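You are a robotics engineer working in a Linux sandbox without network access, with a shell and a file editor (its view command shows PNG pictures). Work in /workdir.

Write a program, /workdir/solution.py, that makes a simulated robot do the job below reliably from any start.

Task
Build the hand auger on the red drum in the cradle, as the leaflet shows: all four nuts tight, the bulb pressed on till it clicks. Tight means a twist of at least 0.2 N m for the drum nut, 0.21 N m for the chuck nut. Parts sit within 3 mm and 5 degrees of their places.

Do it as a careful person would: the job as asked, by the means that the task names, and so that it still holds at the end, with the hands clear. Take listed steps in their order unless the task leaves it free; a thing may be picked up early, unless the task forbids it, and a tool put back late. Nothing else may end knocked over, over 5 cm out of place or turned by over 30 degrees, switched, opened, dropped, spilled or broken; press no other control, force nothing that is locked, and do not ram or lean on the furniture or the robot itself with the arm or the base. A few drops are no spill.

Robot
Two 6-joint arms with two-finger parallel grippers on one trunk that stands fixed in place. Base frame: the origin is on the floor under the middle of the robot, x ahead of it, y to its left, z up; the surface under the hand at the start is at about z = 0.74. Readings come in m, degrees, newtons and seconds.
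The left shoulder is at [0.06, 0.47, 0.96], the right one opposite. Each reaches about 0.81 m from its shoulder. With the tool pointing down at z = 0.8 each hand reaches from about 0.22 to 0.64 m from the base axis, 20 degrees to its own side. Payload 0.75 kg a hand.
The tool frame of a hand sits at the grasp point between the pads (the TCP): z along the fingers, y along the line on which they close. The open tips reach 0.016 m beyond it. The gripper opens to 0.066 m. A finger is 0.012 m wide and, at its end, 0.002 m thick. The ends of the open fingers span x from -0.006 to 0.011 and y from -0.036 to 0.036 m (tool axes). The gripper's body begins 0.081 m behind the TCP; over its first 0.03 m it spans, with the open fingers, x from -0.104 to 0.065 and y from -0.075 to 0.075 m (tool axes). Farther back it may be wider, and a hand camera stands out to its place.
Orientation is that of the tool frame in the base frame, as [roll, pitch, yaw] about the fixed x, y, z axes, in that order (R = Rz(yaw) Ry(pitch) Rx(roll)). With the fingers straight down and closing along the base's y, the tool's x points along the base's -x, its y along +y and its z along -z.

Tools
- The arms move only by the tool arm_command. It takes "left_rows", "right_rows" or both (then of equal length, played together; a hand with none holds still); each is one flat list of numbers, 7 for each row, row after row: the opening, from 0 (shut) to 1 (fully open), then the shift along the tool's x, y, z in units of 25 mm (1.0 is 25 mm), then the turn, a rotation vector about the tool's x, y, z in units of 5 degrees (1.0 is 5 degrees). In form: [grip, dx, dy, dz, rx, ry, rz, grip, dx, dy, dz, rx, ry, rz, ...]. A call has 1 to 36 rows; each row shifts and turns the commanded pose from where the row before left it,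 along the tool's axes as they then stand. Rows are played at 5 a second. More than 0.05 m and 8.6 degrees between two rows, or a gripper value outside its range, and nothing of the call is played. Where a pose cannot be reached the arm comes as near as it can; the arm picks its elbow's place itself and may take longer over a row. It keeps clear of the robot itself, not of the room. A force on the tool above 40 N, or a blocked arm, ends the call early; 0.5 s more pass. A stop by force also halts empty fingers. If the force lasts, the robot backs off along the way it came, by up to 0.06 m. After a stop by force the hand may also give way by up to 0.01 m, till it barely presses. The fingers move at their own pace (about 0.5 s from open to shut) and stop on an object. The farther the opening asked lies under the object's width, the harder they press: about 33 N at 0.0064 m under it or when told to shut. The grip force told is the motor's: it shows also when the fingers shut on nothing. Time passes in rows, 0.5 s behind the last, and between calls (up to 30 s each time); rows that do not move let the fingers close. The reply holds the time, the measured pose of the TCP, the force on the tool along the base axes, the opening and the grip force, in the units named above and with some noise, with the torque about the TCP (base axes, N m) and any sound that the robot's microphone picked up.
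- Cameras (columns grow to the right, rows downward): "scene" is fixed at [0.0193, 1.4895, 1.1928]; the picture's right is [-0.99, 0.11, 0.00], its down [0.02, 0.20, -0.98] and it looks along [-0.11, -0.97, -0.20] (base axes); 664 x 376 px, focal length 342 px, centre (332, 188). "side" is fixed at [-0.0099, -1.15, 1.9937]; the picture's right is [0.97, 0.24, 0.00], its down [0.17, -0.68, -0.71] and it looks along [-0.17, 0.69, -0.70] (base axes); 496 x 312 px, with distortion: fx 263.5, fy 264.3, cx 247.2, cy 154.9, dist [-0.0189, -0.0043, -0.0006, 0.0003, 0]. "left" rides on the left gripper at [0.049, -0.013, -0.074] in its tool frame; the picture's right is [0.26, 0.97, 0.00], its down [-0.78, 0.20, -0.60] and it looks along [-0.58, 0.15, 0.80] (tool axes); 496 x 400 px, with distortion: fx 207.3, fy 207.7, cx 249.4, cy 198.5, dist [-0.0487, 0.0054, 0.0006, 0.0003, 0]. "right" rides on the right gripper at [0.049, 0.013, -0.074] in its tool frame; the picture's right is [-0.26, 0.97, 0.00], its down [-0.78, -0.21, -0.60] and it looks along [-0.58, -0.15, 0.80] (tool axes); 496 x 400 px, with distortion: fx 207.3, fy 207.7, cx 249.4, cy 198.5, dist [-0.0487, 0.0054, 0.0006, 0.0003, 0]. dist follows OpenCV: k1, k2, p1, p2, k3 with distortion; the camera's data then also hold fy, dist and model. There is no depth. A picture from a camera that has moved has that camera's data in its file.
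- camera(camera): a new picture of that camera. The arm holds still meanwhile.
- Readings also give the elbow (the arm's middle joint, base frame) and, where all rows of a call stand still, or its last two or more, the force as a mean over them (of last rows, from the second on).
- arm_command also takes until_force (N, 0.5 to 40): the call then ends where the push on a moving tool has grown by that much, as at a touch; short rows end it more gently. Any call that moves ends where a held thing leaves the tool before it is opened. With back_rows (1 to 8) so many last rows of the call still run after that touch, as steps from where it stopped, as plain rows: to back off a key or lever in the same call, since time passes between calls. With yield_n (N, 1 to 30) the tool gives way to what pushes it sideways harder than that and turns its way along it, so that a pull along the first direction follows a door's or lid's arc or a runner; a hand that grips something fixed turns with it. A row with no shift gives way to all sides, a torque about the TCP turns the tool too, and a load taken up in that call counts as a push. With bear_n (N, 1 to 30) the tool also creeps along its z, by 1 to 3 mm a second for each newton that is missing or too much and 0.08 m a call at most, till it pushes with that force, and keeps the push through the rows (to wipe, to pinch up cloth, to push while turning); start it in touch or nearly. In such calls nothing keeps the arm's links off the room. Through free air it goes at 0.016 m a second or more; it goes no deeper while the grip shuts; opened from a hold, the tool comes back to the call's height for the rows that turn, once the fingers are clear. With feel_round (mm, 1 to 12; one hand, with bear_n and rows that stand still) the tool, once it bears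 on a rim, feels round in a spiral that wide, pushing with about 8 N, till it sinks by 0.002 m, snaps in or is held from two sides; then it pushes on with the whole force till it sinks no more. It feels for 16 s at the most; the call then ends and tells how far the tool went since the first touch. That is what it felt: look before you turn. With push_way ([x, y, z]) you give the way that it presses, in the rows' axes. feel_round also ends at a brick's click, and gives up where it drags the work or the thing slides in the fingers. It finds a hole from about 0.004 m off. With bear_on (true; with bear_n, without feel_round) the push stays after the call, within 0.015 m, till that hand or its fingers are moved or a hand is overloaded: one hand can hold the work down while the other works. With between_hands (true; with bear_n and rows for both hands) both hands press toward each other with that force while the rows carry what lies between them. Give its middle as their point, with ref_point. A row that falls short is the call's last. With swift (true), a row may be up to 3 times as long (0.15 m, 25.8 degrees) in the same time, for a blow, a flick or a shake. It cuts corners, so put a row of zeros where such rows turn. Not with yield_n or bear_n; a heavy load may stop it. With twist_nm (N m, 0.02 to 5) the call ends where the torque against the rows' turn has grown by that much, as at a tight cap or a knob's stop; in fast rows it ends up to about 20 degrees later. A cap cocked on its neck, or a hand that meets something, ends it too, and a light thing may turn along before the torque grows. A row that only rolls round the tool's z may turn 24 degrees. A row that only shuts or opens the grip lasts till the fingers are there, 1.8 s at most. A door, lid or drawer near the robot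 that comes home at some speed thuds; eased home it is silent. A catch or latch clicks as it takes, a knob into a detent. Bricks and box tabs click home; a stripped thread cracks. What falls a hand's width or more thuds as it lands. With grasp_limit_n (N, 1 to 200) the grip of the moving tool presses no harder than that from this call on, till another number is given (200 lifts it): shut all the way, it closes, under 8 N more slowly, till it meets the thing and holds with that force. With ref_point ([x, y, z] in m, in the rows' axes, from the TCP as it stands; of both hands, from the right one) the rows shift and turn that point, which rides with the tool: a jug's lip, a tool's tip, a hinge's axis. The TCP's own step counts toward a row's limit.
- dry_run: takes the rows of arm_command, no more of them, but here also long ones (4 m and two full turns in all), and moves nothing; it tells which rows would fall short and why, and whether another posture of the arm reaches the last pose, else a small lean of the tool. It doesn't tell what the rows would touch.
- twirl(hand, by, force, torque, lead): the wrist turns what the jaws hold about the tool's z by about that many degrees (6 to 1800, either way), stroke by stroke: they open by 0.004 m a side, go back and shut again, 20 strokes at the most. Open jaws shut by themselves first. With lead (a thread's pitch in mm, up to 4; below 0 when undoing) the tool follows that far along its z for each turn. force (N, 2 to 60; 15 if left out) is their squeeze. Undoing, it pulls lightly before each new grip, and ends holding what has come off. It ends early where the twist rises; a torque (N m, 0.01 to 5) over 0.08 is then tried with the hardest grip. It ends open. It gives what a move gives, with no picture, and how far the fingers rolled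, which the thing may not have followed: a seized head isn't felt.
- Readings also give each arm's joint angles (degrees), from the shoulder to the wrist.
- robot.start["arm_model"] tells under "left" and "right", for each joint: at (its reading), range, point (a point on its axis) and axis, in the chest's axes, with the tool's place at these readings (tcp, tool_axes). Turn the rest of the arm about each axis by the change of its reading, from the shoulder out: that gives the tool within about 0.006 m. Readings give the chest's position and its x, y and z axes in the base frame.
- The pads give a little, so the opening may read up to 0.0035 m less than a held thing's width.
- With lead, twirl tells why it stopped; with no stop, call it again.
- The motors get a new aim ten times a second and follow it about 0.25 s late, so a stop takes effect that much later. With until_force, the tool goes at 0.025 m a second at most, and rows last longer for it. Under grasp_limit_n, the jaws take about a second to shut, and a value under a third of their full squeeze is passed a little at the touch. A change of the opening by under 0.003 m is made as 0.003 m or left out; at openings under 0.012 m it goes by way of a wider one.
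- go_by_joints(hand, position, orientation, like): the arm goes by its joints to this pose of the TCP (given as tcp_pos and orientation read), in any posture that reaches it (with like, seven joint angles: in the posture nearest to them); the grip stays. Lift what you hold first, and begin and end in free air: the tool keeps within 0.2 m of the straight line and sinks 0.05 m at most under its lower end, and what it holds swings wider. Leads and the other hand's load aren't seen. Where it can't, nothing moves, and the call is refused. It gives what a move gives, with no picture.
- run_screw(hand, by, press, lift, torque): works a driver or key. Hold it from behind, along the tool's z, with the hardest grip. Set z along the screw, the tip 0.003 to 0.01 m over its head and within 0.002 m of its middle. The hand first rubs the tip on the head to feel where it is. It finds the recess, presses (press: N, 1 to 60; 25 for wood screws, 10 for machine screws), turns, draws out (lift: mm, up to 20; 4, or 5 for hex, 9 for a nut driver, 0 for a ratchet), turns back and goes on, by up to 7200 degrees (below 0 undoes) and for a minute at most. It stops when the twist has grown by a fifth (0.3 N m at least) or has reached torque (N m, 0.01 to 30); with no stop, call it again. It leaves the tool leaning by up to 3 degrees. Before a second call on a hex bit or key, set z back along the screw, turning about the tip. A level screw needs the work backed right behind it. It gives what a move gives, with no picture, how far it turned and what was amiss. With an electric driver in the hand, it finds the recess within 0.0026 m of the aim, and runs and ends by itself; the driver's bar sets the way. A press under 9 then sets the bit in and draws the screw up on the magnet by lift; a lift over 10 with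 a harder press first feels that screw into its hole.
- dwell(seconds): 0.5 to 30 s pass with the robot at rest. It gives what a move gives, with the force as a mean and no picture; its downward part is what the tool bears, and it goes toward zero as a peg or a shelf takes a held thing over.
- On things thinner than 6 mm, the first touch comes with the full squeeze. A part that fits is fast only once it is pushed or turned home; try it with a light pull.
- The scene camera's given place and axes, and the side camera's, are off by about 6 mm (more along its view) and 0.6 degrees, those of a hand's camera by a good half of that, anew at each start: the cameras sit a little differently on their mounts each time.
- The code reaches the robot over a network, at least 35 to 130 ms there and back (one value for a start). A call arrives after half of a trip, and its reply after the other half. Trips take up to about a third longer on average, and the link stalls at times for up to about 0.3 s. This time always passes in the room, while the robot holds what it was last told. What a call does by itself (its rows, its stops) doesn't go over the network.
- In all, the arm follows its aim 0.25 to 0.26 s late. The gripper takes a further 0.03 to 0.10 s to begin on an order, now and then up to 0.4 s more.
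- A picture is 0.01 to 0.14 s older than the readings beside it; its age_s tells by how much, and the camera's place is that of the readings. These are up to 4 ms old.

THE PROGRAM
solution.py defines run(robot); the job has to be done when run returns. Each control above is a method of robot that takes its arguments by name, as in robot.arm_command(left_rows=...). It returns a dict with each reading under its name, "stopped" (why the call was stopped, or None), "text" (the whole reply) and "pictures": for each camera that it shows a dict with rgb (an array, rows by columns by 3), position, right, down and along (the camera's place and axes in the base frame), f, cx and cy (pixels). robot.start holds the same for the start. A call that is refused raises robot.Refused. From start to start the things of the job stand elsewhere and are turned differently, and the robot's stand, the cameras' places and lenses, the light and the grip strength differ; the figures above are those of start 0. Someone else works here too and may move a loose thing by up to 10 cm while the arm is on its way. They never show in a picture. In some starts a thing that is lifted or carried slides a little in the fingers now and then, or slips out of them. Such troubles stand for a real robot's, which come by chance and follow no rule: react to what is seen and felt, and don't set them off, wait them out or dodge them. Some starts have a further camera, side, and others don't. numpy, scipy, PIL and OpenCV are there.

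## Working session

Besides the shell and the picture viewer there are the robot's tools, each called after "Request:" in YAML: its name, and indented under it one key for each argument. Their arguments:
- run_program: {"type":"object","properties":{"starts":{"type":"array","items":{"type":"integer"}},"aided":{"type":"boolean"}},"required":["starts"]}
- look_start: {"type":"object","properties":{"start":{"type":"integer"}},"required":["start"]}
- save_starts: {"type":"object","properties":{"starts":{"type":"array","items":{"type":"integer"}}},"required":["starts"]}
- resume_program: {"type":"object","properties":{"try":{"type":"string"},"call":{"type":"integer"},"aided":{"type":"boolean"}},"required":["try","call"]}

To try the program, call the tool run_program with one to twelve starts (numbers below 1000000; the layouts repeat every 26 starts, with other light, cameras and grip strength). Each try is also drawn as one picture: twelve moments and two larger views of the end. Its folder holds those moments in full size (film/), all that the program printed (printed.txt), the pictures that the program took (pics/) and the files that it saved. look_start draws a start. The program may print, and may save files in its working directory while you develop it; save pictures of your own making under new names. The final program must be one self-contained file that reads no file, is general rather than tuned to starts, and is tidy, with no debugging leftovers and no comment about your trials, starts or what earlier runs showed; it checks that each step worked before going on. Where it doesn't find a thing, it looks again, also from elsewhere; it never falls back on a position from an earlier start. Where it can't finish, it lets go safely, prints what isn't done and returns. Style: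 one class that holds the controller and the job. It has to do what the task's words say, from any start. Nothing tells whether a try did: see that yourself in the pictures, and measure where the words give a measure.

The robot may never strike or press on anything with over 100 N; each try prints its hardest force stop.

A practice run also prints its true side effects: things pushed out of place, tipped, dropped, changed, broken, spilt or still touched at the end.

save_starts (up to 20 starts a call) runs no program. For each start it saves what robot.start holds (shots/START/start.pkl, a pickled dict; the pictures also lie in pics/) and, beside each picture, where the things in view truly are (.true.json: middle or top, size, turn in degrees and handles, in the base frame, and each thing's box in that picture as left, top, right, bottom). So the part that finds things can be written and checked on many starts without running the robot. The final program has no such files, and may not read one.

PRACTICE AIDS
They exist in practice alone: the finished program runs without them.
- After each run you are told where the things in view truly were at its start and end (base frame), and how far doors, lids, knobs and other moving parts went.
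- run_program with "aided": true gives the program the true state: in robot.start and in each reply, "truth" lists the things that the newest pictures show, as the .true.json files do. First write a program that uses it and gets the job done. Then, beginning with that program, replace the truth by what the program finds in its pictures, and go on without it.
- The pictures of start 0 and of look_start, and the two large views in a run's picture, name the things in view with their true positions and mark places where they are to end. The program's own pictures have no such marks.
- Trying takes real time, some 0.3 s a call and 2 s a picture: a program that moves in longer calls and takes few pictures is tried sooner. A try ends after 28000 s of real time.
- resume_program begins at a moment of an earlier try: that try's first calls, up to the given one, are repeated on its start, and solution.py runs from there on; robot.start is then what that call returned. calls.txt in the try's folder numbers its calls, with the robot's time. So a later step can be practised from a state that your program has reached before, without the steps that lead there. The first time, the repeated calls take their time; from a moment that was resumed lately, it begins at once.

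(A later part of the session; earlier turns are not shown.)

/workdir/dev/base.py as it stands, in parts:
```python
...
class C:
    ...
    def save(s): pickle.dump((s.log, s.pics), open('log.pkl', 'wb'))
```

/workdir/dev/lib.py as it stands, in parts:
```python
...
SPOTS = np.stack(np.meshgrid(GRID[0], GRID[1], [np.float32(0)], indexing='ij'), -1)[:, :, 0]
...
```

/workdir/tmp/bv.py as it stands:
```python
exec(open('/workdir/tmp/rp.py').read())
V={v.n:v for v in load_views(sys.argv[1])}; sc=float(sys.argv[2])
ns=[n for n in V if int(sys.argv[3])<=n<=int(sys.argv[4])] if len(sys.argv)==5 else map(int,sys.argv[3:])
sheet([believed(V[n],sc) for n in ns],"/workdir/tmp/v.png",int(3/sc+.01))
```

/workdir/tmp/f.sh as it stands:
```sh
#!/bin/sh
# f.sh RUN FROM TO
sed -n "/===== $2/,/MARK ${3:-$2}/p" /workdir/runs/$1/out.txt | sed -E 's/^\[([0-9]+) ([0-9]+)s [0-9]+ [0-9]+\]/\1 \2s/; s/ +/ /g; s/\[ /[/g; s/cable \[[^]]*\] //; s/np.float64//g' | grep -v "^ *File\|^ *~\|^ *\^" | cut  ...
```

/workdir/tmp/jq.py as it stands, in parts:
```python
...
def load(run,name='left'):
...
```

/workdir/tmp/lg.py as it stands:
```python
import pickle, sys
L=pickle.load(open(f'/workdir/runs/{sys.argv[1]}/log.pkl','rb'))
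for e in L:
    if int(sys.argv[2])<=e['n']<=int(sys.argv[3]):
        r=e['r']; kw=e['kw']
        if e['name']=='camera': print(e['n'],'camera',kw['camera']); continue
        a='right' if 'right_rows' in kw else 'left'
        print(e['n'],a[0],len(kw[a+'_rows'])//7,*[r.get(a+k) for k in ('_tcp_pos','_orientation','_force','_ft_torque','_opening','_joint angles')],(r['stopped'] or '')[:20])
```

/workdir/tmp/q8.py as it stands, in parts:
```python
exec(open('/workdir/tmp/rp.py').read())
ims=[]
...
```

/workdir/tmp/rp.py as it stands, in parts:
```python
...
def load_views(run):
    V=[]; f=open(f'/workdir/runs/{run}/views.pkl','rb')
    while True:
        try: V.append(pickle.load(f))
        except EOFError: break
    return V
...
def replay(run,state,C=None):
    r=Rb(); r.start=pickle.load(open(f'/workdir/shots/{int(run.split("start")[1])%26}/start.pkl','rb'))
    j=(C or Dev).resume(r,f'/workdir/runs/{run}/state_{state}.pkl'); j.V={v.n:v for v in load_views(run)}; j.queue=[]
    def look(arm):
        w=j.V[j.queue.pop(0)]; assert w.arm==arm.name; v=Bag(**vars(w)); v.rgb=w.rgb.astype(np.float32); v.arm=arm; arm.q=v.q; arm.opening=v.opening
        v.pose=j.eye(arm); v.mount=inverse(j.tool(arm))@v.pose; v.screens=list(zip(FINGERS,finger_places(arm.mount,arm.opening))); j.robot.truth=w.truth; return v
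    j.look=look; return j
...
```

```bash
cd /workdir; sh tmp/f.sh 056_start166 00 01 190 | tail -32; python3 tmp/lg.py 056_start166 139 150 | cut -c1-220; python3 tmp/bv.py 056_start166 1 138 140 142 149 158 169; cat dev/harness.py | head -130
```

```text
0 0s ===== 00prepare
52 64s drum e[12. -23. 1.] (array([488. , -122.9, 803.8]), (-1.79)) 3
69 101s locate 12 coil 0.67 e[2. 3. -2.] | cover 0.69 e[2. -2. -1.] | nut 0.78 e[6. -6. 1.] | nut 0.76 e[8. -6. -1.] | nut 0.60 e[7. -5. -0.] | ring 0.71 e[8. -7. -2.] | grip 0.85 e[6. -6. 1
100 207s locate 12 coil 0.68 e[-4. 8. -5.] | cover 0.76 e[-4. 4. -0.] | nut 0.83 e[-1. 4. -1.] | nut 0.78 e[2. 6. 1.] | nut 0.71 e[-0. 4. -1.] | ring 0.74 e[0. 7. -1.] | grip 0.84 e[1. 6. -0
100 207s MARK 00
100 207s ===== 01gather
105 250s find ring moved [-1. 1. 2.] 0.88 e[-1. 7. 1.]
105 250s plan ring [593. -112. 741.] right cost 5.8 hold 0 tilt 45 az 90 ('via', array([300., 20., 740.]), array([0., 0., 1.]))
107 258s confirm True [-0.1 1.5 -0.5] [0.78] e[-1. 9. 0.]
109 260s confirm True [-0.1 -0.1 0.2] [0.83 0.87] e[-1. 9. 0.]
114 265s grasp 0.3 0.86 open 0.0406 33.1 lean [1. -0.1] e[-1. 9. 0.]
117 278s grasp 0.8 0.85 open 0.0406 33.1 lean [-0.7 1. ] e[-3. 6. 2.]
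117 278s bring az -255 q [51. 39. 97. 69. 37. -107.] turned 15
121 286s lower [-0.2 -0.5 -0.4] -> [-2.9 -3.9 -8.4] foot z -62.4 F [-6.9, -7.4, 10.7]
124 290s MARK 01
139 l 23 [0.4624, -0.1006, 1.0241] [-169.7, 69.2, 158.8] [1.8, -4.7, -0.3] [0.13, 0.06, 0.32] 0.0056 [62.6, 39.4, 0.0, 62.2, -69.2, 30.5, 81.7] 
140 camera left
141 l 5 [0.4608, -0.1017, 0.9945] [-169.4, 68.5, 159.5] [2.1, -2.9, -0.9] [-0.07, 0.19, -0.15] 0.0056 [62.9, 41.3, 0.0, 64.1, -74.3, 30.0, 88.3] 
142 camera left
143 l 2 [0.4634, -0.1002, 0.9902] [-169.9, 68.4, 159.3] [-8.7, 14.5, -2.3] [0.03, 0.13, 0.24] 0.0056 [62.7, 41.7, 0.0, 64.2, -74.8, 30.0, 88.8] 
144 l 2 [0.4631, -0.1006, 0.9903] [-169.9, 68.4, 159.3] [-6.1, 13.7, -4.3] [0.0, 0.03, 0.06] 0.0056 [62.7, 41.7, 0.0, 64.1, -74.7, 30.0, 88.8] 
145 l 2 [0.463, -0.1008, 0.9904] [-169.8, 68.5, 159.3] [-5.9, 12.0, -3.8] [0.01, 0.04, 0.07] 0.0056 [62.7, 41.7, 0.0, 64.1, -74.7, 30.0, 88.8] 
146 l 7 [0.462, -0.101, 0.9774] [-169.9, 68.9, 158.8] [-1.5, 5.4, -0.4] [-0.17, 0.19, -0.3] 0.0056 [62.7, 42.4, 0.0, 65.8, -79.8, 29.0, 94.1] 
147 l 5 [0.4622, -0.1005, 0.9763] [-169.1, 69.4, 159.8] [-1.6, 4.3, 2.8] [-0.09, 0.26, -0.3] 0.0056 [62.7, 42.4, 0.0, 66.3, -81.8, 29.1, 96.3] 
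148 l 6 [0.462, -0.1011, 0.9802] [-171.2, 68.0, 157.7] [3.2, -5.6, -15.8] [-0.1, 0.01, -0.32] 0.0056 [62.7, 42.3, 0.0, 64.7, -75.7, 29.5, 89.7] 
149 camera left
150 l 2 [0.4633, -0.1019, 0.9855] [-171.2, 68.4, 157.9] [4.4, -5.8, -16.6] [-0.08, 0.01, -0.36] 0.0056 [62.7, 42.2, 0.0, 64.0, -75.3, 29.8, 88.9] 
import os; os.environ["OMP_NUM_THREADS"]=os.environ["OPENBLAS_NUM_THREADS"]="1"

import pickle, time, sys, os, json, glob, traceback
T0 = time.time()
np.set_printoptions(precision=2, suppress=True, linewidth=170)
KINDS = {k.name: k for k in (DRUM, COIL, COVER, RING, GRIP, COLLET, NUT, CHUCK, BULB)}
NAMES = {'auger drum': DRUM, 'cable coil': COIL, 'drum cover': COVER, 'thrust ring': RING, 'pistol grip': GRIP, 'cable collet': COLLET,
         'drum nut': NUT, 'chuck nut': CHUCK, 'auger bulb': BULB}
def notes(j): return [l for l in j.reply['text'].split('\n') if l and not l.startswith(('left_', 'right_', 'chest', 'clock', 'left joints', 'right joints', 'taken', 'stopped', 'stops so'))]
class Spy:
    def __init__(s, robot, calls=0):
        s.robot = robot; s.start = robot.start; s.Refused = robot.Refused; s.calls = calls; s.log = []; s.truth = robot.start.get('truth'); s.tag = ''
    def __getattr__(s, name):
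        def call(**kw):
            assert time.time() - T0 < 6000, 'too long'
            r = getattr(s.robot, name)(**kw); s.calls += 1
            if r.get('truth') is not None and name == 'camera': s.truth = r['truth']
            s.log.append(dict(n=s.calls, name=name, kw=kw, tag=s.tag, r={k: v for k, v in r.items() if k not in ('pictures',)}))
            if r.get('stopped'): print(f'  [{s.calls}] stopped:', r['stopped'][:100], flush=True)
            elif name != 'camera' and 'short' in r.get('text', ''): print(f'  [{s.calls}] short:', [l[:150] for l in r['text'].split('\n') if 'short' in l], flush=True)
            for l in r.get('text', '').split('\n'):
                if 'sound' in l or 'heard' in l: print(f'  [{s.calls}]', l[:150], flush=True)
            return r
        return call
def mm(v): return (np.asarray(v) * 1000).round(1)
def r2(v): return np.round(v, 2)
def union(truths):
    out = []
    for T in truths:
        for t in T or []:
            if not any(o['name'] == t['name'] and np.allclose(o['centre'], t['centre'], atol=.004) for o in out): out.append(t)
    return out
def mid(k, p): return carry(p, UP * k.posts[:, 4].max() / 2)
def place_of(t):
    k = NAMES[t['name']]; c = np.array(t['centre']); p = np.r_[c[:2], t['foot_top_z'][0]]; yaw = t['yaw']
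    if k is DRUM: return pose([c[0] - .012, c[1], RIM])
    if k is COVER: yaw += 90; p -= polar(.012, yaw)
    if k is GRIP: p -= polar(.0475, yaw)
    if t['tilt'] > 60: R = max((turn('z', yaw) @ turn('x', s * t['tilt']) for s in (1, -1)), key=lambda R: R[:2, 2] @ ((-1, -1) if k is COLLET else (1, 1))); return pose(c - R[:, 2] * t['size'][2] / 2, R)
    return pose(p, turn('z', yaw))
class Dev(Job):
    count = 0
    def __init__(s, robot):
        s.t0 = time.time(); s.c0 = time.process_time(); super().__init__(Spy(robot))
    def look(s, arm):
        v = super().look(arm); v.n = s.robot.calls; v.tag = s.robot.tag; v.truth = s.robot.truth
        w = Bag(**vars(v)); w.rgb = v.rgb.astype(np.uint8); w.arm = arm.name; w.screens = None; w.tool = s.tool(arm); w.mount = arm.mount; w.offsets = arm.offsets
        w.things = [(t.kind.name, t.place.copy()) for t in s.things]; w.held = arm.held and (arm.held.kind.name, arm.held.grasp.copy())
        with open('views.pkl', 'ab') as f: pickle.dump(w, f)
        return v
    def say(s, *a): print(f'[{s.robot.calls} {s.reply["clock"]:.0f}s {time.time() - s.t0:.0f} {time.process_time() - s.c0:.0f}]', *a, flush=True)
    def dump(s): pickle.dump(s.robot.log, open('log.pkl', 'wb'))
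    def mark(s, name):
        d = {k: v for k, v in vars(s).items() if k not in ('robot', 'reply', 'clutter', 'mishaps')}; d['clutter'] = np.clip(s.clutter * 2000, -100, 127).round().astype(np.int8)
        import zlib; open(f'state_{name}.pkl', 'wb').write(zlib.compress(pickle.dumps((s.robot.calls, d)), 1)); s.say('MARK', name); s.dump()
    @classmethod
    def resume(c, robot, path):
        import zlib; s = c.__new__(c); calls, d = pickle.loads(zlib.decompress(open(path, 'rb').read())); vars(s).update(d); s.clutter = s.clutter.astype(np.float32) / 2000
        s.robot = Spy(robot, calls); s.mishaps = (Trouble, robot.Refused, ValueError); s.t0 = time.time(); s.c0 = time.process_time(); s.sense(robot.start); s.drum.kind = DRUM
        for t, st in zip(s.parts, STEPS):
            t.kind, t.step = st.kind, st
            if hasattr(t, 'hold'): t.hold = min(t.kind.holds, key=lambda w: abs(w.tools - t.hold.tools).sum())
        return s
    def thing(s, kind, k=0): return [t for t in s.parts if t.kind is kind][k]
    def near(s, kind, at, T=None):
        c = [t for t in T or s.robot.truth or [] if NAMES.get(t['name']) is kind]
        return min(c, key=lambda t: np.linalg.norm(np.array(t['centre']) - at)) if c else None
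    def tru(s, kind, at):
        t = s.near(kind, at); return t and (t['centre'], t['yaw'], t['tilt'])
    def err(s, thing, T=None):
        if thing.place is None: return 'NONE'
        t = s.near(thing.kind, thing.place[:3, 3], T); up = round(np.degrees(np.arccos(np.clip(thing.place[2, 2], -1, 1))))
        return (f'up{up} ' if up > 3 else '') + (f'e{mm(mid(thing.kind, thing.place) - mid(thing.kind, place_of(t))).round()}' + (f' tilt{t["tilt"]}' if t['tilt'] > 3 else '') if t else '')
    def persist(s, action, *things):
        name = f'{s.count:02d}{action.__name__}'; s.robot.tag = name; s.say('=====', name, *[t.kind.name for t in things])
        def noisy(*a):
            try: return action(*a)
            except s.mishaps as e: s.say('TROUBLE', e, [f.name for f in traceback.extract_tb(e.__traceback__)][1:]); raise
        r = super().persist(noisy, *things); s.count += 1; s.mark(name[:2]); return r
    def steps(s): return super().steps()[s.count:getattr(s, 'upto', None)]
    def recover(s):
        e = sys.exc_info()[1]; s.say('recover', e or '', [a.held and a.held.kind.name for a in s.arms]); return super().recover()
    def find_drum(s, views):
        super().find_drum(views); s.say('drum', s.err(s.drum, union([v.truth for v in views])), s.drum.place is not None and (mm(s.drum.place[:3, 3]), r2(heading(s.drum.place[:3, 0]))), len(s.sightings))
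    def locate(s, views):
        r = super().locate(views); T = union([v.truth for v in views][::-1])
        s.say('locate', len(views), ' | '.join(f'{t.kind.name} {t.rating:.2f} {s.err(t, T)}' for t in s.parts if t.seat is None)); return r
    def find(s, thing):
        p = thing.place; super().find(thing); s.say('find', thing.kind.name, 'moved', p is not None and mm((thing.place - p)[:3, 3]).round(), r2(thing.rating), s.err(thing))
    def plan(s, thing, goal, *a):
        r = super().plan(thing, goal, *a); W = thing.place @ r.grasp
        s.say('plan', thing.kind.name, mm(thing.place[:3, 3]).round(), r.arm.name, 'cost', r2(r.cost), 'hold', [w is r.way for w in thing.kind.holds].index(True), 'tilt', round(np.degrees(np.arctan2(W[2, 0], W[2, 2])) % 360 - 180), 'az', round(wrap(heading(W[:3, 1]) - 90)), 'direct' if r.target is goal else ('via', mm(r.target.place[:3, 3]), r2(r.target.place[:3, 2]))); return r
    def confirm(s, thing, views, reach, least):
        p = thing.place[:3, 3]; f = refine(thing.kind, thing.place, views, reach); r = super().confirm(thing, views, reach, least); s.say('  confirm', r, mm(f.place[:3, 3] - p), r2(f.scores), s.err(thing)); return r
    def gauge_grasp(s, arm):
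        r = super().gauge_grasp(arm); f = arm.held; W = s.tool(arm) @ arm.held.grasp
        s.say('  grasp', mm(r), r2(f.score), 'open', arm.opening, s.reply[arm.name + '_grip_force'], 'lean', np.degrees(W[:2, 2]).round(1), s.err(Bag(kind=arm.held.kind, place=W)), *(('yaw', round(heading(W[:3, 0])), (s.tru(arm.held.kind, W[:3, 3]) or [0, 0])[1]) if arm.held.kind.period else ())); return r
    def inspect(s, arm, witness=None, part=None):
        f = super().inspect(arm, witness, part); x = f.x
        s.say('  inspect', mm(x[:3]), x[3:6].round(1), 'cable', mm(x[6:8]), *(('part', mm(x[8:11]), x[11:14].round(1)) if arm.held else ()), *(('wit', mm(x[14:17])) if witness else ()), r2(f.scores), *(('seat', mm(part.seat[2, 3]), *([r2(heading(part.seat[:3, 0]))] if part.kind is GRIP else []), s.tru(part.kind, part.place[:3, 3])) if part else ())); return f
    def settle(s, arm, tool, point=PAD, *a, **k):
        r = super().settle(arm, tool, point, *a, **k); s.last_settle = mm(s.miss(arm, tool, point)[:3]); return r
    def lower(s, arm, goal, point, *a):
        r = super().lower(arm, goal, point, *a); s.say('  lower', s.last_settle if hasattr(s, 'last_settle') else '', '->', mm(s.miss(arm, goal, point)[:3]), 'foot z', mm((s.tool(arm) @ arm.held.grasp)[2, 3] - s.drum.place[2, 3]), 'F', s.reply[arm.name + '_force']); return r
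    def bring(s, arm, goal):
        r = super().bring(arm, goal); s.say('  bring az', round(heading(s.tool(arm)[:3, 1]) - 90), 'q', arm.q.round(), 'turned', round(heading(r[:3, 0]))); return r
    def wrench(s, arm, thing, path, push, rows, idle, *a):
        r = super().wrench(arm, thing, path, push, rows, idle, *a); s.say('  wrench', r2(r[0]), 'idle', r2(idle[[0, -1]]), s.last_open); return r
    def twist(s, arm):
        s.last_open = arm.opening; return super().twist(arm)
    last_open = 0
    def bear(s, arm, tool, point, forces, give):
        r = super().bear(arm, tool, point, forces, give); s.say('  bear', r, mm(s.miss(arm, tool, point)[:3])); return r
    def plan_swing(s, thing):
        r = super().plan_swing(thing); s.say('  plan swing', r[0].name, 'from', r2(heading(thing.seat[:3, 0])), 'by', r2(r[2])); return r
    def plan_rake(s, thing, rake):
        r = super().plan_rake(thing, rake); s.say('  plan rake', r2(r[0]), *((len(r[1]), mm(r[1][0][:3, 3]), [round(heading(r[1][k][:3, 0])) for k in (0, -1)], 'end', mm(r[2][:3, 3])) if r[1] else ())); return r
    def plan_roll(s, thing):
        r = super().plan_roll(thing); s.say('  plan roll', r[0].name, r2(r[1:])); return r
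    def plan_pinch(s, *a):
        r = super().plan_pinch(*a); s.say('  plan pinch', r2(r.cost), *((r.arm.name, r.tilt, r.azimuths[[0, -1]].round(), 'lean', r.lean) if r.cost < np.inf else ())); return r
def run(robot):
    out = sys.stdout; sys.stdout = open('out.txt', 'w', buffering=1)
    j = begin(robot)
    try: main(j)
    except Exception: traceback.print_exc(file=sys.stdout); print('CRASH', file=out)
    finally: j.dump(); j.say('end', 'MB', __import__('resource').getrusage(0).ru_maxrss // 1024); sys.stdout = out; print('steps done', j.count)
```

View /workdir/tmp/v.png

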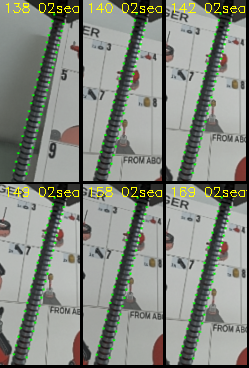

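```bash
cd /workdir; cat > tmp/tr.py <<'E'
import pickle, sys
L=pickle.load(open(f'/workdir/runs/{sys.argv[1]}/log.pkl','rb'))
for e in L:
    if int(sys.argv[2])<=e['n']<=int(sys.argv[3]) and e['r'].get('truth') and e['name']=='camera':
        print(e['n'], [(t['name'],t['centre'],t['yaw'],t['tilt'],t['foot_top_z']) for t in e['r']['truth'] if any(w in t['name'] for w in sys.argv[4:])])
E
python3 tmp/tr.py 056_start166 124 260 coil 'auger drum' | cut -c1-250; ls runs/056_start166 runs/056_start166/film; sed -n '/^COIL/,/^COVER/p;/^DRUM/,+8p;/^STEPS/,+14p' dev/shapes.py dev/hand.py; cat dev/hand.py | sed -n 40,100p
```

```text
127 [('cable coil', [0.548, 0.081, 0.838], 13.0, 0, [0.74, 0.936]), ('auger drum', [0.488, -0.1, 0.787], -90.0, 0, [0.752, 0.822])]
129 [('cable coil', [0.548, 0.081, 0.838], 13.0, 0, [0.74, 0.936]), ('auger drum', [0.488, -0.1, 0.787], -90.0, 0, [0.752, 0.822])]
131 [('cable coil', [0.548, 0.081, 0.838], 13.0, 0, [0.74, 0.936]), ('auger drum', [0.488, -0.1, 0.787], -90.0, 0, [0.752, 0.822])]
133 [('cable coil', [0.548, 0.081, 0.838], 13.0, 0, [0.74, 0.936]), ('auger drum', [0.488, -0.1, 0.787], -90.0, 0, [0.752, 0.822])]
138 [('cable coil', [0.55, 0.078, 0.879], 13.0, 1, [0.779, 0.978]), ('auger drum', [0.488, -0.1, 0.787], -90.0, 0, [0.752, 0.822])]
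140 [('cable coil', [0.477, -0.102, 0.942], -1.0, 0, [0.843, 1.041]), ('auger drum', [0.488, -0.1, 0.787], -90.0, 0, [0.752, 0.822])]
142 [('cable coil', [0.475, -0.103, 0.914], -1.0, 0, [0.815, 1.012]), ('auger drum', [0.488, -0.1, 0.787], -90.0, 0, [0.752, 0.822])]
149 [('cable coil', [0.475, -0.102, 0.899], -2.0, 2, [0.799, 0.999]), ('auger drum', [0.488, -0.1, 0.787], -90.0, 0, [0.752, 0.822])]
158 [('cable coil', [0.475, -0.104, 0.905], -2.0, 1, [0.805, 1.004]), ('auger drum', [0.488, -0.1, 0.787], -90.0, 0, [0.752, 0.822])]
164 [('cable coil', [0.474, -0.104, 0.906], -2.0, 1, [0.807, 1.005]), ('auger drum', [0.488, -0.1, 0.787], -90.0, 0, [0.752, 0.822])]
169 [('cable coil', [0.479, -0.104, 0.915], -1.0, 0, [0.817, 1.014]), ('auger drum', [0.488, -0.1, 0.787], -90.0, 0, [0.752, 0.822])]
204 [('cable coil', [0.595, 0.058, 0.838], -12.0, 0, [0.74, 0.936]), ('auger drum', [0.488, -0.1, 0.787], -90.0, 0, [0.752, 0.822])]
206 [('cable coil', [0.595, 0.058, 0.838], -12.0, 0, [0.74, 0.936]), ('auger drum', [0.488, -0.1, 0.787], -90.0, 0, [0.752, 0.822])]
208 [('cable coil', [0.595, 0.058, 0.838], -12.0, 0, [0.74, 0.936]), ('auger drum', [0.488, -0.1, 0.787], -90.0, 0, [0.752, 0.822])]
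210 [('cable coil', [0.595, 0.058, 0.838], -12.0, 0, [0.74, 0.936]), ('auger drum', [0.488, -0.1, 0.787], -90.0, 0, [0.752, 0.822])]
214 [('cable coil', [0.596, 0.06, 0.839], -11.0, 1, [0.739, 0.939]), ('auger drum', [0.488, -0.1, 0.787], -90.0, 0, [0.752, 0.822])]
219 [('cable coil', [0.48, -0.106, 0.937], -21.0, 4, [0.835, 1.039]), ('auger drum', [0.488, -0.1, 0.787], -90.0, 0, [0.752, 0.822])]
221 [('cable coil', [0.481, -0.105, 0.919], -21.0, 4, [0.816, 1.021]), ('auger drum', [0.488, -0.1, 0.787], -90.0, 0, [0.752, 0.822])]
229 [('cable coil', [0.48, -0.104, 0.901], -20.0, 2, [0.8, 1.002]), ('auger drum', [0.488, -0.1, 0.787], -90.0, 0, [0.752, 0.822])]
237 [('cable coil', [0.48, -0.105, 0.906], -20.0, 3, [0.805, 1.007]), ('auger drum', [0.488, -0.1, 0.787], -90.0, 0, [0.752, 0.822])]
244 [('cable coil', [0.48, -0.107, 0.912], -20.0, 3, [0.811, 1.013]), ('auger drum', [0.488, -0.1, 0.787], -90.0, 0, [0.752, 0.822])]
250 [('cable coil', [0.48, -0.104, 0.909], -20.0, 3, [0.808, 1.01]), ('auger drum', [0.488, -0.1, 0.787], -90.0, 0, [0.752, 0.822])]
runs/056_start166:
calls.txt
film
film.png
log.pkl
out.txt
pics
printed.txt
solution.py
state_00.pkl
state_01.pkl
views.pkl

runs/056_start166/film:
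00_0s.png
01_28s.png
02_45s.png
03_71s.png
04_101s.png
05_159s.png
06_201s.png
07_274s.png
08_343s.png
09_425s.png
10_497s.png
11_608s.png
DRUM = kind('drum',
            [lathe([(0, -18.5), (66.9, -18.5), (66.9, 0), (64.7, 0), (64.7, -16.5), (0, -16.5)])]
            + [lug(azimuth, -5.5, 0) for azimuth in LUGS]
            + [lathe([(0, 0), (2.65, 0), (2.65, 18.6), (1.95, 19.3), (0, 19.3)], polar(STUD_CIRCLE, azimuth)) for azimuth in LUGS],
            [(0, 0, 67, -19, 0), (0, 0, 57, -63, -19)] + around(11, -6, 0) + around(3, 0, 19.5)
            + [(x, y, 22, -63, -19) for x in (-37, 37) for y in (-37, 37)]
            + [(x, y, 19, -63, -54) for x in (-26, 0, 26) for y in (-62, 62)], period=120)
COIL = kind('coil',
COIL = kind('coil',
            [lathe([(38.6, 0), (59.4, 0), (61.2, 1.7), (61.2, 28.6), (59.4, 30.3), (38.6, 30.3)]),
            [lathe([(38.6, 0), (59.4, 0), (61.2, 1.7), (61.2, 28.6), (59.4, 30.3), (38.6, 30.3)]),
             lathe([(0, 58), (2.6, 58), (2.6, 196), (0, 196)])],
            [(0, 0, 64, 0, 31), (0, 0, 40, 30, 42), (0, 0, 20, 30, 54), (0, 0, 3.2, 0, 196)],
            [hold(175, 5.2)], tilt=25, weight=5.2, least=0.38)
CABLE = COIL.shape[1:]
COVER = kind('cover',
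STEPS = [step(COIL, pose(-UP * 0.019), 0, 0.036), step(COVER, pose(), 0, 0.195),
         *[step(NUT, pose(polar(STUD_CIRCLE * MM, azimuth, NUT_SEAT)), 0.007, 0.04) for azimuth in LUGS],
         step(RING, pose(UP * COLLAR), 0.035, 0.192, NECK_TOP),
         step(GRIP, pose(UP * (COLLAR + 0.0083), turn('z', HANDLE)), 0.02, 0.192, NECK_TOP),
         step(COLLET, pose(UP * NECK_TOP), 0, 0.192, CABLE_TOP), step(CHUCK, pose(UP * SHOULDER), 0.008, 0.192, CABLE_TOP - 0.03),
         step(BULB, pose(UP * (CABLE_TOP - 0.0085)), 0, 0.196)]


# ---------------------------------------------------------------- the gripper

FINGERS = [[hull([(x, side * y, z) for x, y, z in [(-3.1, 0, 16), (6.65, 0, 16), (-3.1, 1.9, 16), (6.65, 1.9, 16),
                                                    (-27, 6.6, -50), (22, 6.6, -50), (-27, 31, -50), (20, 31, -50)]]),
            hull([(x, side * y, z) for x, z in [(12, -24), (27, -33), (32, -42), (30, -51), (24, -75), (-22, -75), (-27, -50)]
                  for y in (1.6 - z / 10, 34)])] for side in (1, -1)]
FINGER_EDGES = [[wire([(-3.75, side * 0.13, 14.2), (-19, side * 4.4, -28)], [(-0.7, 0, 16), (4.2, 0, 16)],
def hand_points(side, opening):
    finger = FINGER_POINTS + [0, opening / 2, 0]
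    return np.vstack([finger, finger * [1, -1, 1], BODY_POINTS[side]])


def finger_places(mount, opening):
    """The poses of the two fingers in the hand camera's frame."""
    return [inverse(mount) @ pose([0, side * opening / 2, 0]) for side in (1, -1)]


def fit_mount(views, mount):
    """The hand camera's true pose on the tool, from pictures of the fingers at several openings, the widest first."""
    def moved(x):
        return nudged(mount, np.r_[x[:3] * MM, x[3:]])

    def layout(x):
        return [(view, shape, place, ()) for view in views
                for shape, place in zip(FINGER_EDGES, finger_places(moved(x), view.opening))]

    wide, narrow = (cv2.GaussianBlur(view.rgb, (0, 0), 1) + 1 for view in views[:2])
    gain = np.median((narrow / wide).reshape(-1, 3), axis=0)
    change = np.minimum(4 * np.linalg.norm(narrow / gain - wide, axis=2), 100).astype(np.float32)
    tip, seen = np.array([0.002, 0, 0.016]), []
    for view, shape, place, _ in layout(np.zeros(6))[2:4]:
        shift = best_shift(Bag(rgb=cv2.merge([change] * 3)), contour(view, shape, place), 16)[0]
        seen.append(project(view, carry(place, tip)) + shift)
    spread = np.array([3, 3, 3, 0.2, 0.2, 0.2])
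    rough = least_squares(lambda x: np.r_[(np.array([project(view, carry(place, tip)) for view, _, place, _ in layout(x)[2:4]])
                                           - seen).ravel(), x / spread], np.zeros(6)).x
    found = fit(layout, 2 * spread, (3, 2, 1.5, 1.2), rough)
    return moved(found.x), found.score


def hand_at(place, point, azimuth, tilt):
    """The tool's pose that has a point of the tool at a place."""
    rotation = attitude(azimuth, tilt)
    return pose(place - rotation @ point, rotation)


def nip_of(tilt):
    """The point of a leaning tool that is level with its tips and upright under the middle of what they pinch."""
    return TIP + (5.1 - 0.135 * tilt) * MM * turn('y', tilt) @ [-1, 0, 0]


def pinch_at(top, azimuth, tilt, lean):
    """The tool's pose that has its tips at the top of a drum nut's rim; leant sideways, it pinches the rim across its corners."""
    middle, sink = 4.7 * MM, 12.2 * MM * abs(np.tan(np.radians(lean)))
    return pose(top - UP * middle, turn('z', azimuth) @ turn('x', lean)) @ hand_at(UP * (middle - sink), nip_of(tilt), 0, tilt)


def flank_span(lean):
    """How far a leaning finger's flank reaches to either side."""
    return sorted(np.sign(lean) * min(0.67 / np.cos(np.radians(lean)), 1) * np.array([-0.011, 0.015]))


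def flank_at(place, facing, lean, side):
    """The tool's pose that has a finger's outer flank upright at a place, seen from an azimuth, and leant along it."""
    normal, along = unit(np.array([0, side, 0.441])), unit(np.array([0, -0.441 * side, 1]))
    inward, down = -polar(1, facing), turn('z', facing) @ turn('x', -lean) @ -UP
    rotation = np.c_[inward, down, np.cross(inward, down)] @ np.c_[normal, along, np.cross(normal, along)].T
    return pose(place - rotation @ (FLANK * [1, side, 1]), rotation)
```

```bash
cd /workdir; grep -n "=====" runs/056_start160/out.txt | tail -12; sed -E 's/^\[([0-9]+) ([0-9]+)s [0-9]+ [0-9]+\]/\1 \2s/; s/ +/ /g; s/\[ /[/g' runs/056_start160/out.txt | awk '$1+0>=690 && $1+0<=740 || /\[7[0-3][0-9]\]/' | cut -c1-220; python3 tmp/lg.py 056_start160 717 730 | cut -c1-200;  python3 tmp/tr.py 056_start160 700 740 pistol | cut -c1-250; sh tmp/f.sh 056_start160 00 01 260 | cut -c1-260; sh tmp/f.sh 056_start160 03 03 260
```

```text
1:[0 0s 0 0] ===== 00prepare
7:[128 281s 849 183] ===== 01gather
12:[137 336s 901 191] ===== 02seat_coil coil
24:[162 381s 959 199] ===== 03gather
29:[170 406s 990 206] ===== 04seat_cover cover
47:[230 528s 1168 225] ===== 05start_nut nut
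62:[289 764s 1438 234] ===== 06start_nut nut
77:[353 1008s 1738 242] ===== 07start_nut nut
92:[418 1247s 2095 251] ===== 08fasten_nut nut
120:[585 1485s 2550 258] ===== 09fasten_nut nut
132:[645 1560s 2639 260] ===== 10fasten_nut nut
144:[701 1632s 2726 263] ===== 11slide_on ring
692 1621s inspect [-0.2 -0.1 -0.8] [-0.2 -0.3 -1.9] cable [0. -0.] [0.73 0.05 0.79] seat 5.2 ([0.481, 0.029, 0.814], -65.0, 0)
699 1629s wrench [0.16 0.29 0.4 ] idle [-0.08 -0.14] 0.0237
701 1632s MARK 10
701 1632s ===== 11slide_on ring
707 1651s find ring moved [0. -0. -0.] 0.65 e[3. -6. 2.]
707 1651s plan ring [607. 90. 742.] left cost inf hold 0 tilt -45 az 0 direct
707 1651s plan rake 1.02 7 [606.8 -55.8 743. ] [90, 90] end [606.8 139.7 742. ]
711 1665s find grip moved [-5. 0. 2.] 0.64 e[-2. -5. 2.]
711 1665s plan grip [644. -132. 742.] right cost 6.91 hold 0 tilt 35 az 42 ('via', array([340., 40., 740.]), array([0., 0., 1.]))
713 1675s confirm True [3.7 2.5 -2.9] [0.86] e[2. -3. -1.]
715 1677s confirm True [-0.4 -0.3 0.5] [0.8 0.76] e[2. -3. -0.]
719 1682s grasp 0.4 0.72 open 0.038 32.5 lean [0.5 -0.2] e[2. -2. 1.] yaw -153 -153.0
722 1692s grasp 1.3 0.64 open 0.038 33.0 lean [-0.4 -0.2] e[4. -2. 3.] yaw 150 150.0
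722 1692s bring az -16 q [73. 57. 52. -37. 74. 98.] turned 0
726 1701s lower [0.4 0.2 -0.4] -> [-2.1 -2.5 -8.4] foot z -61.8 F [-4.1, -10.9, 9.0]
 [728] heard: thud, thud
717 r 4 [0.6447, -0.1283, 0.7765] [-178.9, 35.8, -135.8] [-7.9, -5.5, 5.4] [-0.24, 0.28, 0.11] 0.038 [27.8, 59.7, 0.0, 54.1, 15.9, 32.2, -27.0] 
718 r 6 [0.6449, -0.1278, 0.8044] [-179.0, 35.8, -135.7] [3.3, 1.9, -7.9] [0.07, -0.29, -0.05] 0.038 [27.8, 57.0, 0.0, 53.9, 15.0, 35.2, -25.8] 
719 camera right
720 r 36 [0.3341, 0.0445, 0.884] [-177.7, 35.1, 167.7] [1.2, 3.3, 3.1] [-0.23, 0.11, -0.17] 0.038 [73.3, 52.6, 0.0, 46.5, -35.5, 82.3, 91.6] 
721 r 5 [0.3336, 0.0424, 0.8124] [-177.8, 35.2, 167.6] [1.5, 6.3, 3.7] [-0.25, 0.04, -0.15] 0.038 [73.3, 57.2, 0.0, 51.7, -36.7, 74.4, 97.6] 
722 camera right
723 r 6 [0.3327, 0.0412, 0.7972] [-177.2, 35.0, 167.9] [-4.1, -13.1, 2.8] [-0.24, 0.03, -0.11] 0.038 [73.3, 58.6, 0.0, 51.7, -36.8, 73.6, 98.2] 
724 r 5 [0.333, 0.0419, 0.7833] [-177.1, 34.9, 168.0] [-6.2, -16.8, 3.4] [-0.22, 0.06, -0.17] 0.038 [73.3, 60.3, 0.0, 51.1, -36.9, 72.7, 98.8] 
725 r 7 [0.3349, 0.0426, 0.7746] [-178.0, 35.1, 167.1] [-5.3, -13.9, 5.4] [-0.23, 0.1, -0.16] 0.038 [73.2, 61.3, 0.0, 51.0, -37.3, 71.7, 100.0] 
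726 r 6 [0.3357, 0.0438, 0.7748] [-178.3, 35.4, 167.3] [-4.1, -10.9, 9.0] [-0.33, 0.18, -0.13] 0.038 [73.2, 61.4, 0.0, 51.0, -37.6, 71.3, 100.1] 
727 r 1 [0.3358, 0.0439, 0.7749] [-178.3, 35.4, 167.3] [-3.3, -10.2, 5.2] [-0.05, 0.12, -0.04] 0.038 [73.2, 61.4, 0.0, 50.9, -37.6, 71.3, 100.1] 
728 r 2 [0.3355, 0.0439, 0.7747] [-178.3, 35.3, 167.3] [0.4, 0.1, -0.6] [-0.08, -0.13, -0.01] 0.046 [73.2, 61.4, 0.0, 50.9, -37.5, 71.3, 100.0] 
729 r 6 [0.3361, 0.0463, 0.8091] [-179.0, 35.0, 167.1] [5.1, 19.3, -5.7] [0.21, -0.11, 0.15] 0.046 [73.2, 57.9, 0.0, 50.9, -36.7, 73.5, 97.8] 
730 r 27 [0.296, -0.4712, 1.0529] [179.2, 0.9, -177.2] [9.6, 0.3, 3.5] [-0.09, -0.31, -0.04] 0.046 [-1.0, -23.9, 0.0, 115.0, 0.8, 88.0, -3.9] 
704 [('pistol grip', [0.603, -0.148, 0.763], -153.0, 0, [0.74, 0.786])]
707 [('pistol grip', [0.603, -0.148, 0.763], -153.0, 0, [0.74, 0.786])]
709 [('pistol grip', [0.603, -0.148, 0.763], -153.0, 0, [0.74, 0.786])]
711 [('pistol grip', [0.603, -0.148, 0.763], -153.0, 0, [0.74, 0.786])]
713 [('pistol grip', [0.603, -0.148, 0.763], -153.0, 0, [0.74, 0.786])]
715 [('pistol grip', [0.603, -0.148, 0.763], -153.0, 0, [0.74, 0.786])]
719 [('pistol grip', [0.604, -0.147, 0.791], -153.0, 1, [0.767, 0.814])]
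722 [('pistol grip', [0.295, 0.067, 0.8], 150.0, 1, [0.776, 0.824])]
732 [('pistol grip', [0.395, 0.321, 0.016], 158.0, 90, [-0.007, 0.04])]
734 [('pistol grip', [0.395, 0.321, 0.016], 158.0, 90, [-0.007, 0.04])]
736 [('pistol grip', [0.395, 0.321, 0.016], 158.0, 90, [-0.007, 0.04])]
738 [('pistol grip', [0.395, 0.321, 0.016], 158.0, 90, [-0.007, 0.04])]
740 [('pistol grip', [0.395, 0.321, 0.016], 158.0, 90, [-0.007, 0.04])]
0 0s ===== 00prepare
44 58s drum e[8. -2. 0.] (array([533.1, 97.7, 803.2]), (0.57)) 2
62 99s locate 12 coil 0.61 e[6. -6. 1.] | cover 0.92 e[6. -7. 1.] | nut 0.80 e[5. -5. 0.] | nut 0.70 e[3. -5. -0.] | nut 0.61 e[3. -4. 2.] tilt15 | ring 0.30 NONE | grip 0.65 e[2. -6. 1.] | collet 0.69 e[6. -5. 1.] | chuck 0.60 e[5. -5. -3.] | bulb 0.76 e[4. -
92 202s locate 12 coil 0.62 e[5. -3. -0.] | cover 0.91 e[5. -6. -0.] | nut 0.82 e[5. -4. -0.] | nut 0.80 e[3. -4. -0.] | nut 0.65 e[3. -3. 4.] tilt15 | ring 0.39 NONE | grip 0.68 e[2. -5. 1.] | collet 0.72 e[6. -4. -1.] | chuck 0.53 e[5. -3. -2.] | bulb 0.74 e
128 281s locate 28 coil 0.63 e[5. -4. 0.] | cover 0.90 e[5. -6. 0.] | nut 0.89 e[5. -4. -2.] | nut 0.81 e[4. -4. 0.] | nut 0.73 e[3. -3. 5.] tilt15 | ring 0.56 e[2. -6. 2.] | grip 0.64 e[3. -6. 0.] | collet 0.72 e[6. -4. -1.] | chuck 0.71 e[5. -3. -1.] | bulb 
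128 281s MARK 00
128 281s ===== 01gather
134 328s find ring moved [0. 0. 0.] 0.68 e[2. -6. 2.]
134 328s plan ring [606. 90. 742.] left cost inf hold 0 tilt -45 az 0 direct
134 328s recover the ring could not be picked up [None, None]
137 336s MARK 01
162 381s ===== 03gather
167 398s find ring moved [0. 0. -0.] 0.63 e[3. -6. 2.]
167 398s plan ring [607. 90. 742.] left cost inf hold 0 tilt -45 az 0 direct
167 398s recover the ring could not be picked up [None, None]
170 406s MARK 03
```

View /workdir/runs/056_start160/film.png

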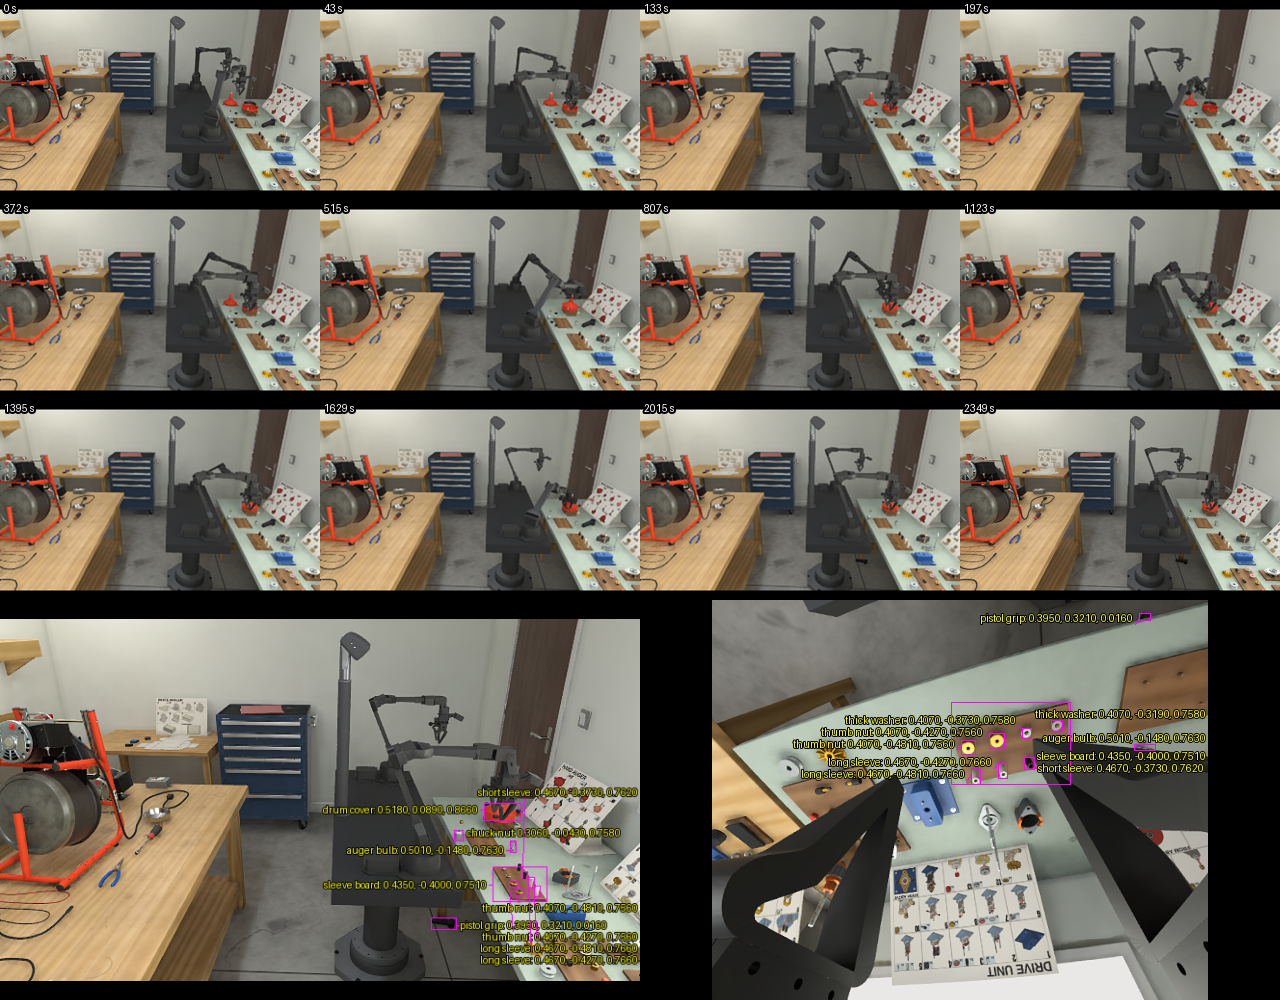

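```bash
cd /workdir; cat tmp/rp.py; sed -n '/^GRIP/,/^COLLET/p' dev/shapes.py; cat > tmp/q1.py <<'E'
exec(open('/workdir/tmp/rp.py').read())
j=replay('056_start160','10')
t=j.table
for y in (0,0.04,0.08,0.1,0.14):
    k=np.argmin(abs(SPOTS[0,:,1]-y)) if SPOTS[0,0,1]!=SPOTS[0,1,1] else None
    col=t[:,k]; xs=SPOTS[:,k,0][col]; print(y, xs.min(), xs.max())
V={v.n:v for v in load_views('056_start160')}
Image=__import__('PIL.Image').Image
Image.fromarray(V[722].rgb.astype(np.uint8)).save('/workdir/tmp/v.png')
E
python3 tmp/q1.py
```

```text
import sys; sys.path[:0]=['/workdir/tmp','/workdir/dev']
exec(open('/workdir/dev/full.py').read()+open('/workdir/dev/harness.py').read())
from dbg import overlay, sheet
from tt import *
def load_views(run):
    V=[]; f=open(f'/workdir/runs/{run}/views.pkl','rb')
    while True:
        try: V.append(pickle.load(f))
        except EOFError: break
    return V
def ready(w):
    v=Bag(**vars(w)); v.rgb=w.rgb.astype(np.float32); v.screens=list(zip(FINGERS,finger_places(w.mount,w.opening))); v.mount=inverse(w.tool)@w.pose; return v
class Rb:
    Refused=Exception
def replay(run,state,C=None):
    r=Rb(); r.start=pickle.load(open(f'/workdir/shots/{int(run.split("start")[1])%26}/start.pkl','rb'))
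    j=(C or Dev).resume(r,f'/workdir/runs/{run}/state_{state}.pkl'); j.V={v.n:v for v in load_views(run)}; j.queue=[]
    def look(arm):
        w=j.V[j.queue.pop(0)]; assert w.arm==arm.name; v=Bag(**vars(w)); v.rgb=w.rgb.astype(np.float32); v.arm=arm; arm.q=v.q; arm.opening=v.opening
        v.pose=j.eye(arm); v.mount=inverse(j.tool(arm))@v.pose; v.screens=list(zip(FINGERS,finger_places(arm.mount,arm.opening))); j.robot.truth=w.truth; return v
    j.look=look; return j
def arm_of(j,n): return next(a for a in j.arms if a.name==j.V[n].arm)
LAST={}
_fit=fit
def fit(layout,*a,**k):
    r=_fit(layout,*a,**k); r.items=layout(r.x); return r
def show(items,scale=480,label=None,margin=15):
    out=[]
    for v in {id(i[0]):i[0] for i in items}.values():
        out.append(overlay(v,[contour(*i) for i in items if i[0] is v],scale,margin,label=label))
    return out
def believed(w,scale=1.0):
    v=ready(w); it=[]
    for n,p in w.things:
        if not (w.held and n==w.held[0] and n!='nut'): it.append((KINDS[n].shape,inverse(v.pose)@p))
    if w.held: it.append((KINDS[w.held[0]].shape,inverse(v.mount)@w.held[1]))
    return overlay(v,[contour(v,s,p,v.screens+[o for o in it if o[1] is not p]) for s,p in it],scale,label=f'{w.n} {w.tag}')
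def gauged(i):
    run=rundir(i).split('/')[-1]; d=pickle.load(open(rundir(i)+'/state_gauged.pkl','rb'))[1]; V=load_views(run)
    j=Job.__new__(Job)
    for v in V:
        a=next(a for a in d['arms'] if a.name==v.arm); v.rgb=v.rgb.astype(np.float32); v.arm=a; v.pose=j.eye(a,v.q); v.mount=inverse(j.tool(a,v.q))@v.pose
        v.screens=list(zip(FINGERS,finger_places(a.mount,v.opening)))
    return V,d
PAL=np.array([(0,0,0),(150,200,150),(60,110,160),(0,0,255),(0,230,255),(90,40,40),(255,255,255)],np.uint8)
def lab_img(v): return cv2.rotate(PAL[v.labels],cv2.ROTATE_180)
GRIP = kind('grip',
            [lathe([(12.9, 0), (19.1, 0), (19.1, 45), (12.9, 45)]),
             hull([(x, side * y, z) for x, low, high in ((16.5, 11.6, 42.4), (114.5, 0, 25.7)) for side in (1, -1)
                   for y, z in ((11.3, low + 1.5), (11.3, high - 1.5), (9.8, low), (9.8, high))])],
            [(0, 0, 19.3, 0, 45.5)] + [(x, 0, 13, 13 - 0.13 * x, 46 - 0.16 * x) for x in range(26, 110, 10)],
            [hold(28, 38.2), hold(25, 22.6, out=55), hold(18, 22.6, out=95)], tilt=42, period=360, weight=0.8)
RAKE_FACES = [pose([-0.1145, 0, 0])] + [pose([-0.0113, 0, 0], turn('z', side)) @ pose([-0.1, 0, 0]) for side in (90, -90)]
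COLLET = kind('collet', [lathe([(4.2, 0), (7.4, 0), (7.85, 2.5), (7.85, 8.5), (6.2, 14.2), (3.2, 14.2)])], [(0, 0, 8, 0, 14)],
0 0.29200003 0.8560001
0.04 0.29200003 0.8560001
0.08 0.29200003 0.8560001
0.1 0.29200003 0.8560001
0.14 0.29200003 0.8560001
```

View /workdir/tmp/v.png

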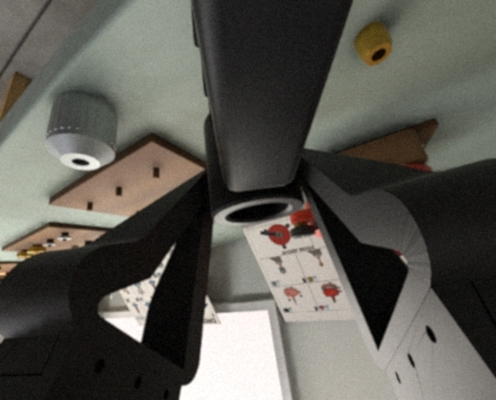

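```bash
cd /workdir; grep -n -B3 -A2 "stopped" runs/056_start172/out.txt | sed -E 's/ +/ /g' | cut -c1-190 | head -50; grep -c stopped runs/056_*/out.txt; cat dev/space.py; grep -h "TROUBLE" runs/056_start1{61,69,70,72,74,77,80}/out.txt | cut -c1-200; tail -n 12 runs/056_start172/printed.txt | cut -c1-300
```

```text
96-[441 1317s 2120 254] plan pinch 5.93 left 45 [-46. -64.] lean -21
97-[449 1333s 2131 255] inspect [1.5 1.2 0.2] [ 0.1 -0.5 -0.3] cable [0. 0.] [0.7 0. 0.83] seat 3.9 ([0.608, 0.051, 0.814], -67.0, 0)
98-[457 1343s 2162 255] wrench [0.47 0.47 0.43 0.17] idle [-0.18 -0.03] 0.0248
99: [459] stopped: stopped in row 3 (left hand): the force on the tool passed its limit at 40 N (the readings are from 
100-[460 1346s 2173 255] inspect [-0.1 2.2 2.4] [ 0.1 -0.6 1. ] cable [0. 0.] [0.76 0. 0.75] seat 4.3 ([0.607, 0.053, 0.818], -72.0, 1)
101: [461] stopped: stopped in row 3 (left hand): the force on the tool passed its limit at 40 N (the readings are from 
102-[467 1355s 2193 255] wrench [0.58] idle [-0.18 -0.03] 0.0248
103-[470 1358s 2199 255] inspect [1.2 0.6 0.8] [-0.2 0.2 1.2] cable [0. 0.] [0.78 0. 0.79] seat 4.1 ([0.608, 0.053, 0.814], -75.0, 0)
104-[477 1367s 2214 255] wrench [0.6] idle [-0.18 -0.03] 0.0248
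105-[480 1370s 2219 256] inspect [1.3 0.4 0.8] [-0.2 0.2 0.2] cable [0. 0.] [0.79 0. 0.78] seat 4.1 ([0.608, 0.051, 0.814], -78.0, 0)
106-[490 1381s 2251 256] wrench [0.41 0.35 0.49 0.16] idle [-0.18 -0.03] 0.025
107: [492] stopped: stopped in row 3 (left hand): the force on the tool passed its limit at 40 N (the readings are from 
108-[493 1384s 2264 256] inspect [-0. 2.6 2.7] [ 0.1 -0.6 0.9] cable [0. 0.] [0.76 0. 0.77] seat 4.3 ([0.607, 0.053, 0.818], -85.0, 1)
109: [494] stopped: stopped in row 3 (left hand): the force on the tool passed its limit at 40 N (the readings are from 
110: [495] stopped: stopped in row 3 (left hand): the force on the tool passed its limit at 40 N (the readings are from 
111-[500 1393s 2289 256] wrench [0.64] idle [-0.18 -0.03] 0.0245
112-[503 1396s 2294 257] inspect [1.1 1. 0.2] [ 0.1 -0.7 1.3] cable [0. 0.] [0.7 0. 0.79] seat 3.8 ([0.608, 0.053, 0.814], -87.0, 0)
runs/056_start160/out.txt:0
runs/056_start161/out.txt:0
runs/056_start164/out.txt:0
runs/056_start166/out.txt:42
runs/056_start169/out.txt:0
runs/056_start170/out.txt:1
runs/056_start172/out.txt:5
runs/056_start174/out.txt:1
runs/056_start177/out.txt:0
runs/056_start180/out.txt:1


# ---------------------------------------------------------------- room

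GRID_STEP, FAR = 0.004, 0.07
GRID = [np.arange(low, high, GRID_STEP, dtype=np.float32) for low, high in ((0.1, 0.86), (-0.7, 0.7), (0.736, 1.06))]
TABLE = 0.740


def bare_space():
    """Distances, up to FAR, from the robot's stand."""
    return np.repeat(np.minimum(np.maximum(GRID[0][:, None, None] - 0.165, GRID[2] - 0.9), FAR), len(GRID[1]), 1)


def stamp(space, posts):
    """Puts upright cylinders (x, y, radius, foot, top) into a grid of distances."""
    for x, y, radius, foot, top in posts:
        spans = (x - radius, x + radius), (y - radius, y + radius), (foot, top)
        box = tuple(slice(*np.searchsorted(line, (low - FAR, high + FAR))) for line, (low, high) in zip(GRID, spans))
        xs, ys, zs = (line[part] for line, part in zip(GRID, box))
        radial, upright = np.hypot(xs[:, None, None] - x, ys[:, None] - y) - radius, np.maximum(zs - top, foot - zs)
        np.minimum(space[box], np.maximum(radial.astype(np.float32), upright.astype(np.float32)), out=space[box])
    return space


def gaps(space, points):
    """How far each point is from what stands on the table."""
    cells = (points.reshape(-1, 3) - [line[0] for line in GRID]) / GRID_STEP
    return map_coordinates(space, cells.T, order=1, mode='nearest').reshape(points.shape[:-1])


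def clearance(space, places, points):
    """How far some points stay from everything, the table included, at each of some places."""
    points = points @ places[:, :3, :3].transpose(0, 2, 1) + places[:, None, :3, 3]
    return np.minimum(gaps(space, points), points[..., 2] - TABLE).min(1)
[1182 2519s 3767 563] TROUBLE the bulb does not go on ['press_bulb', 'set_bulb', 'dock']
steps done 19
```

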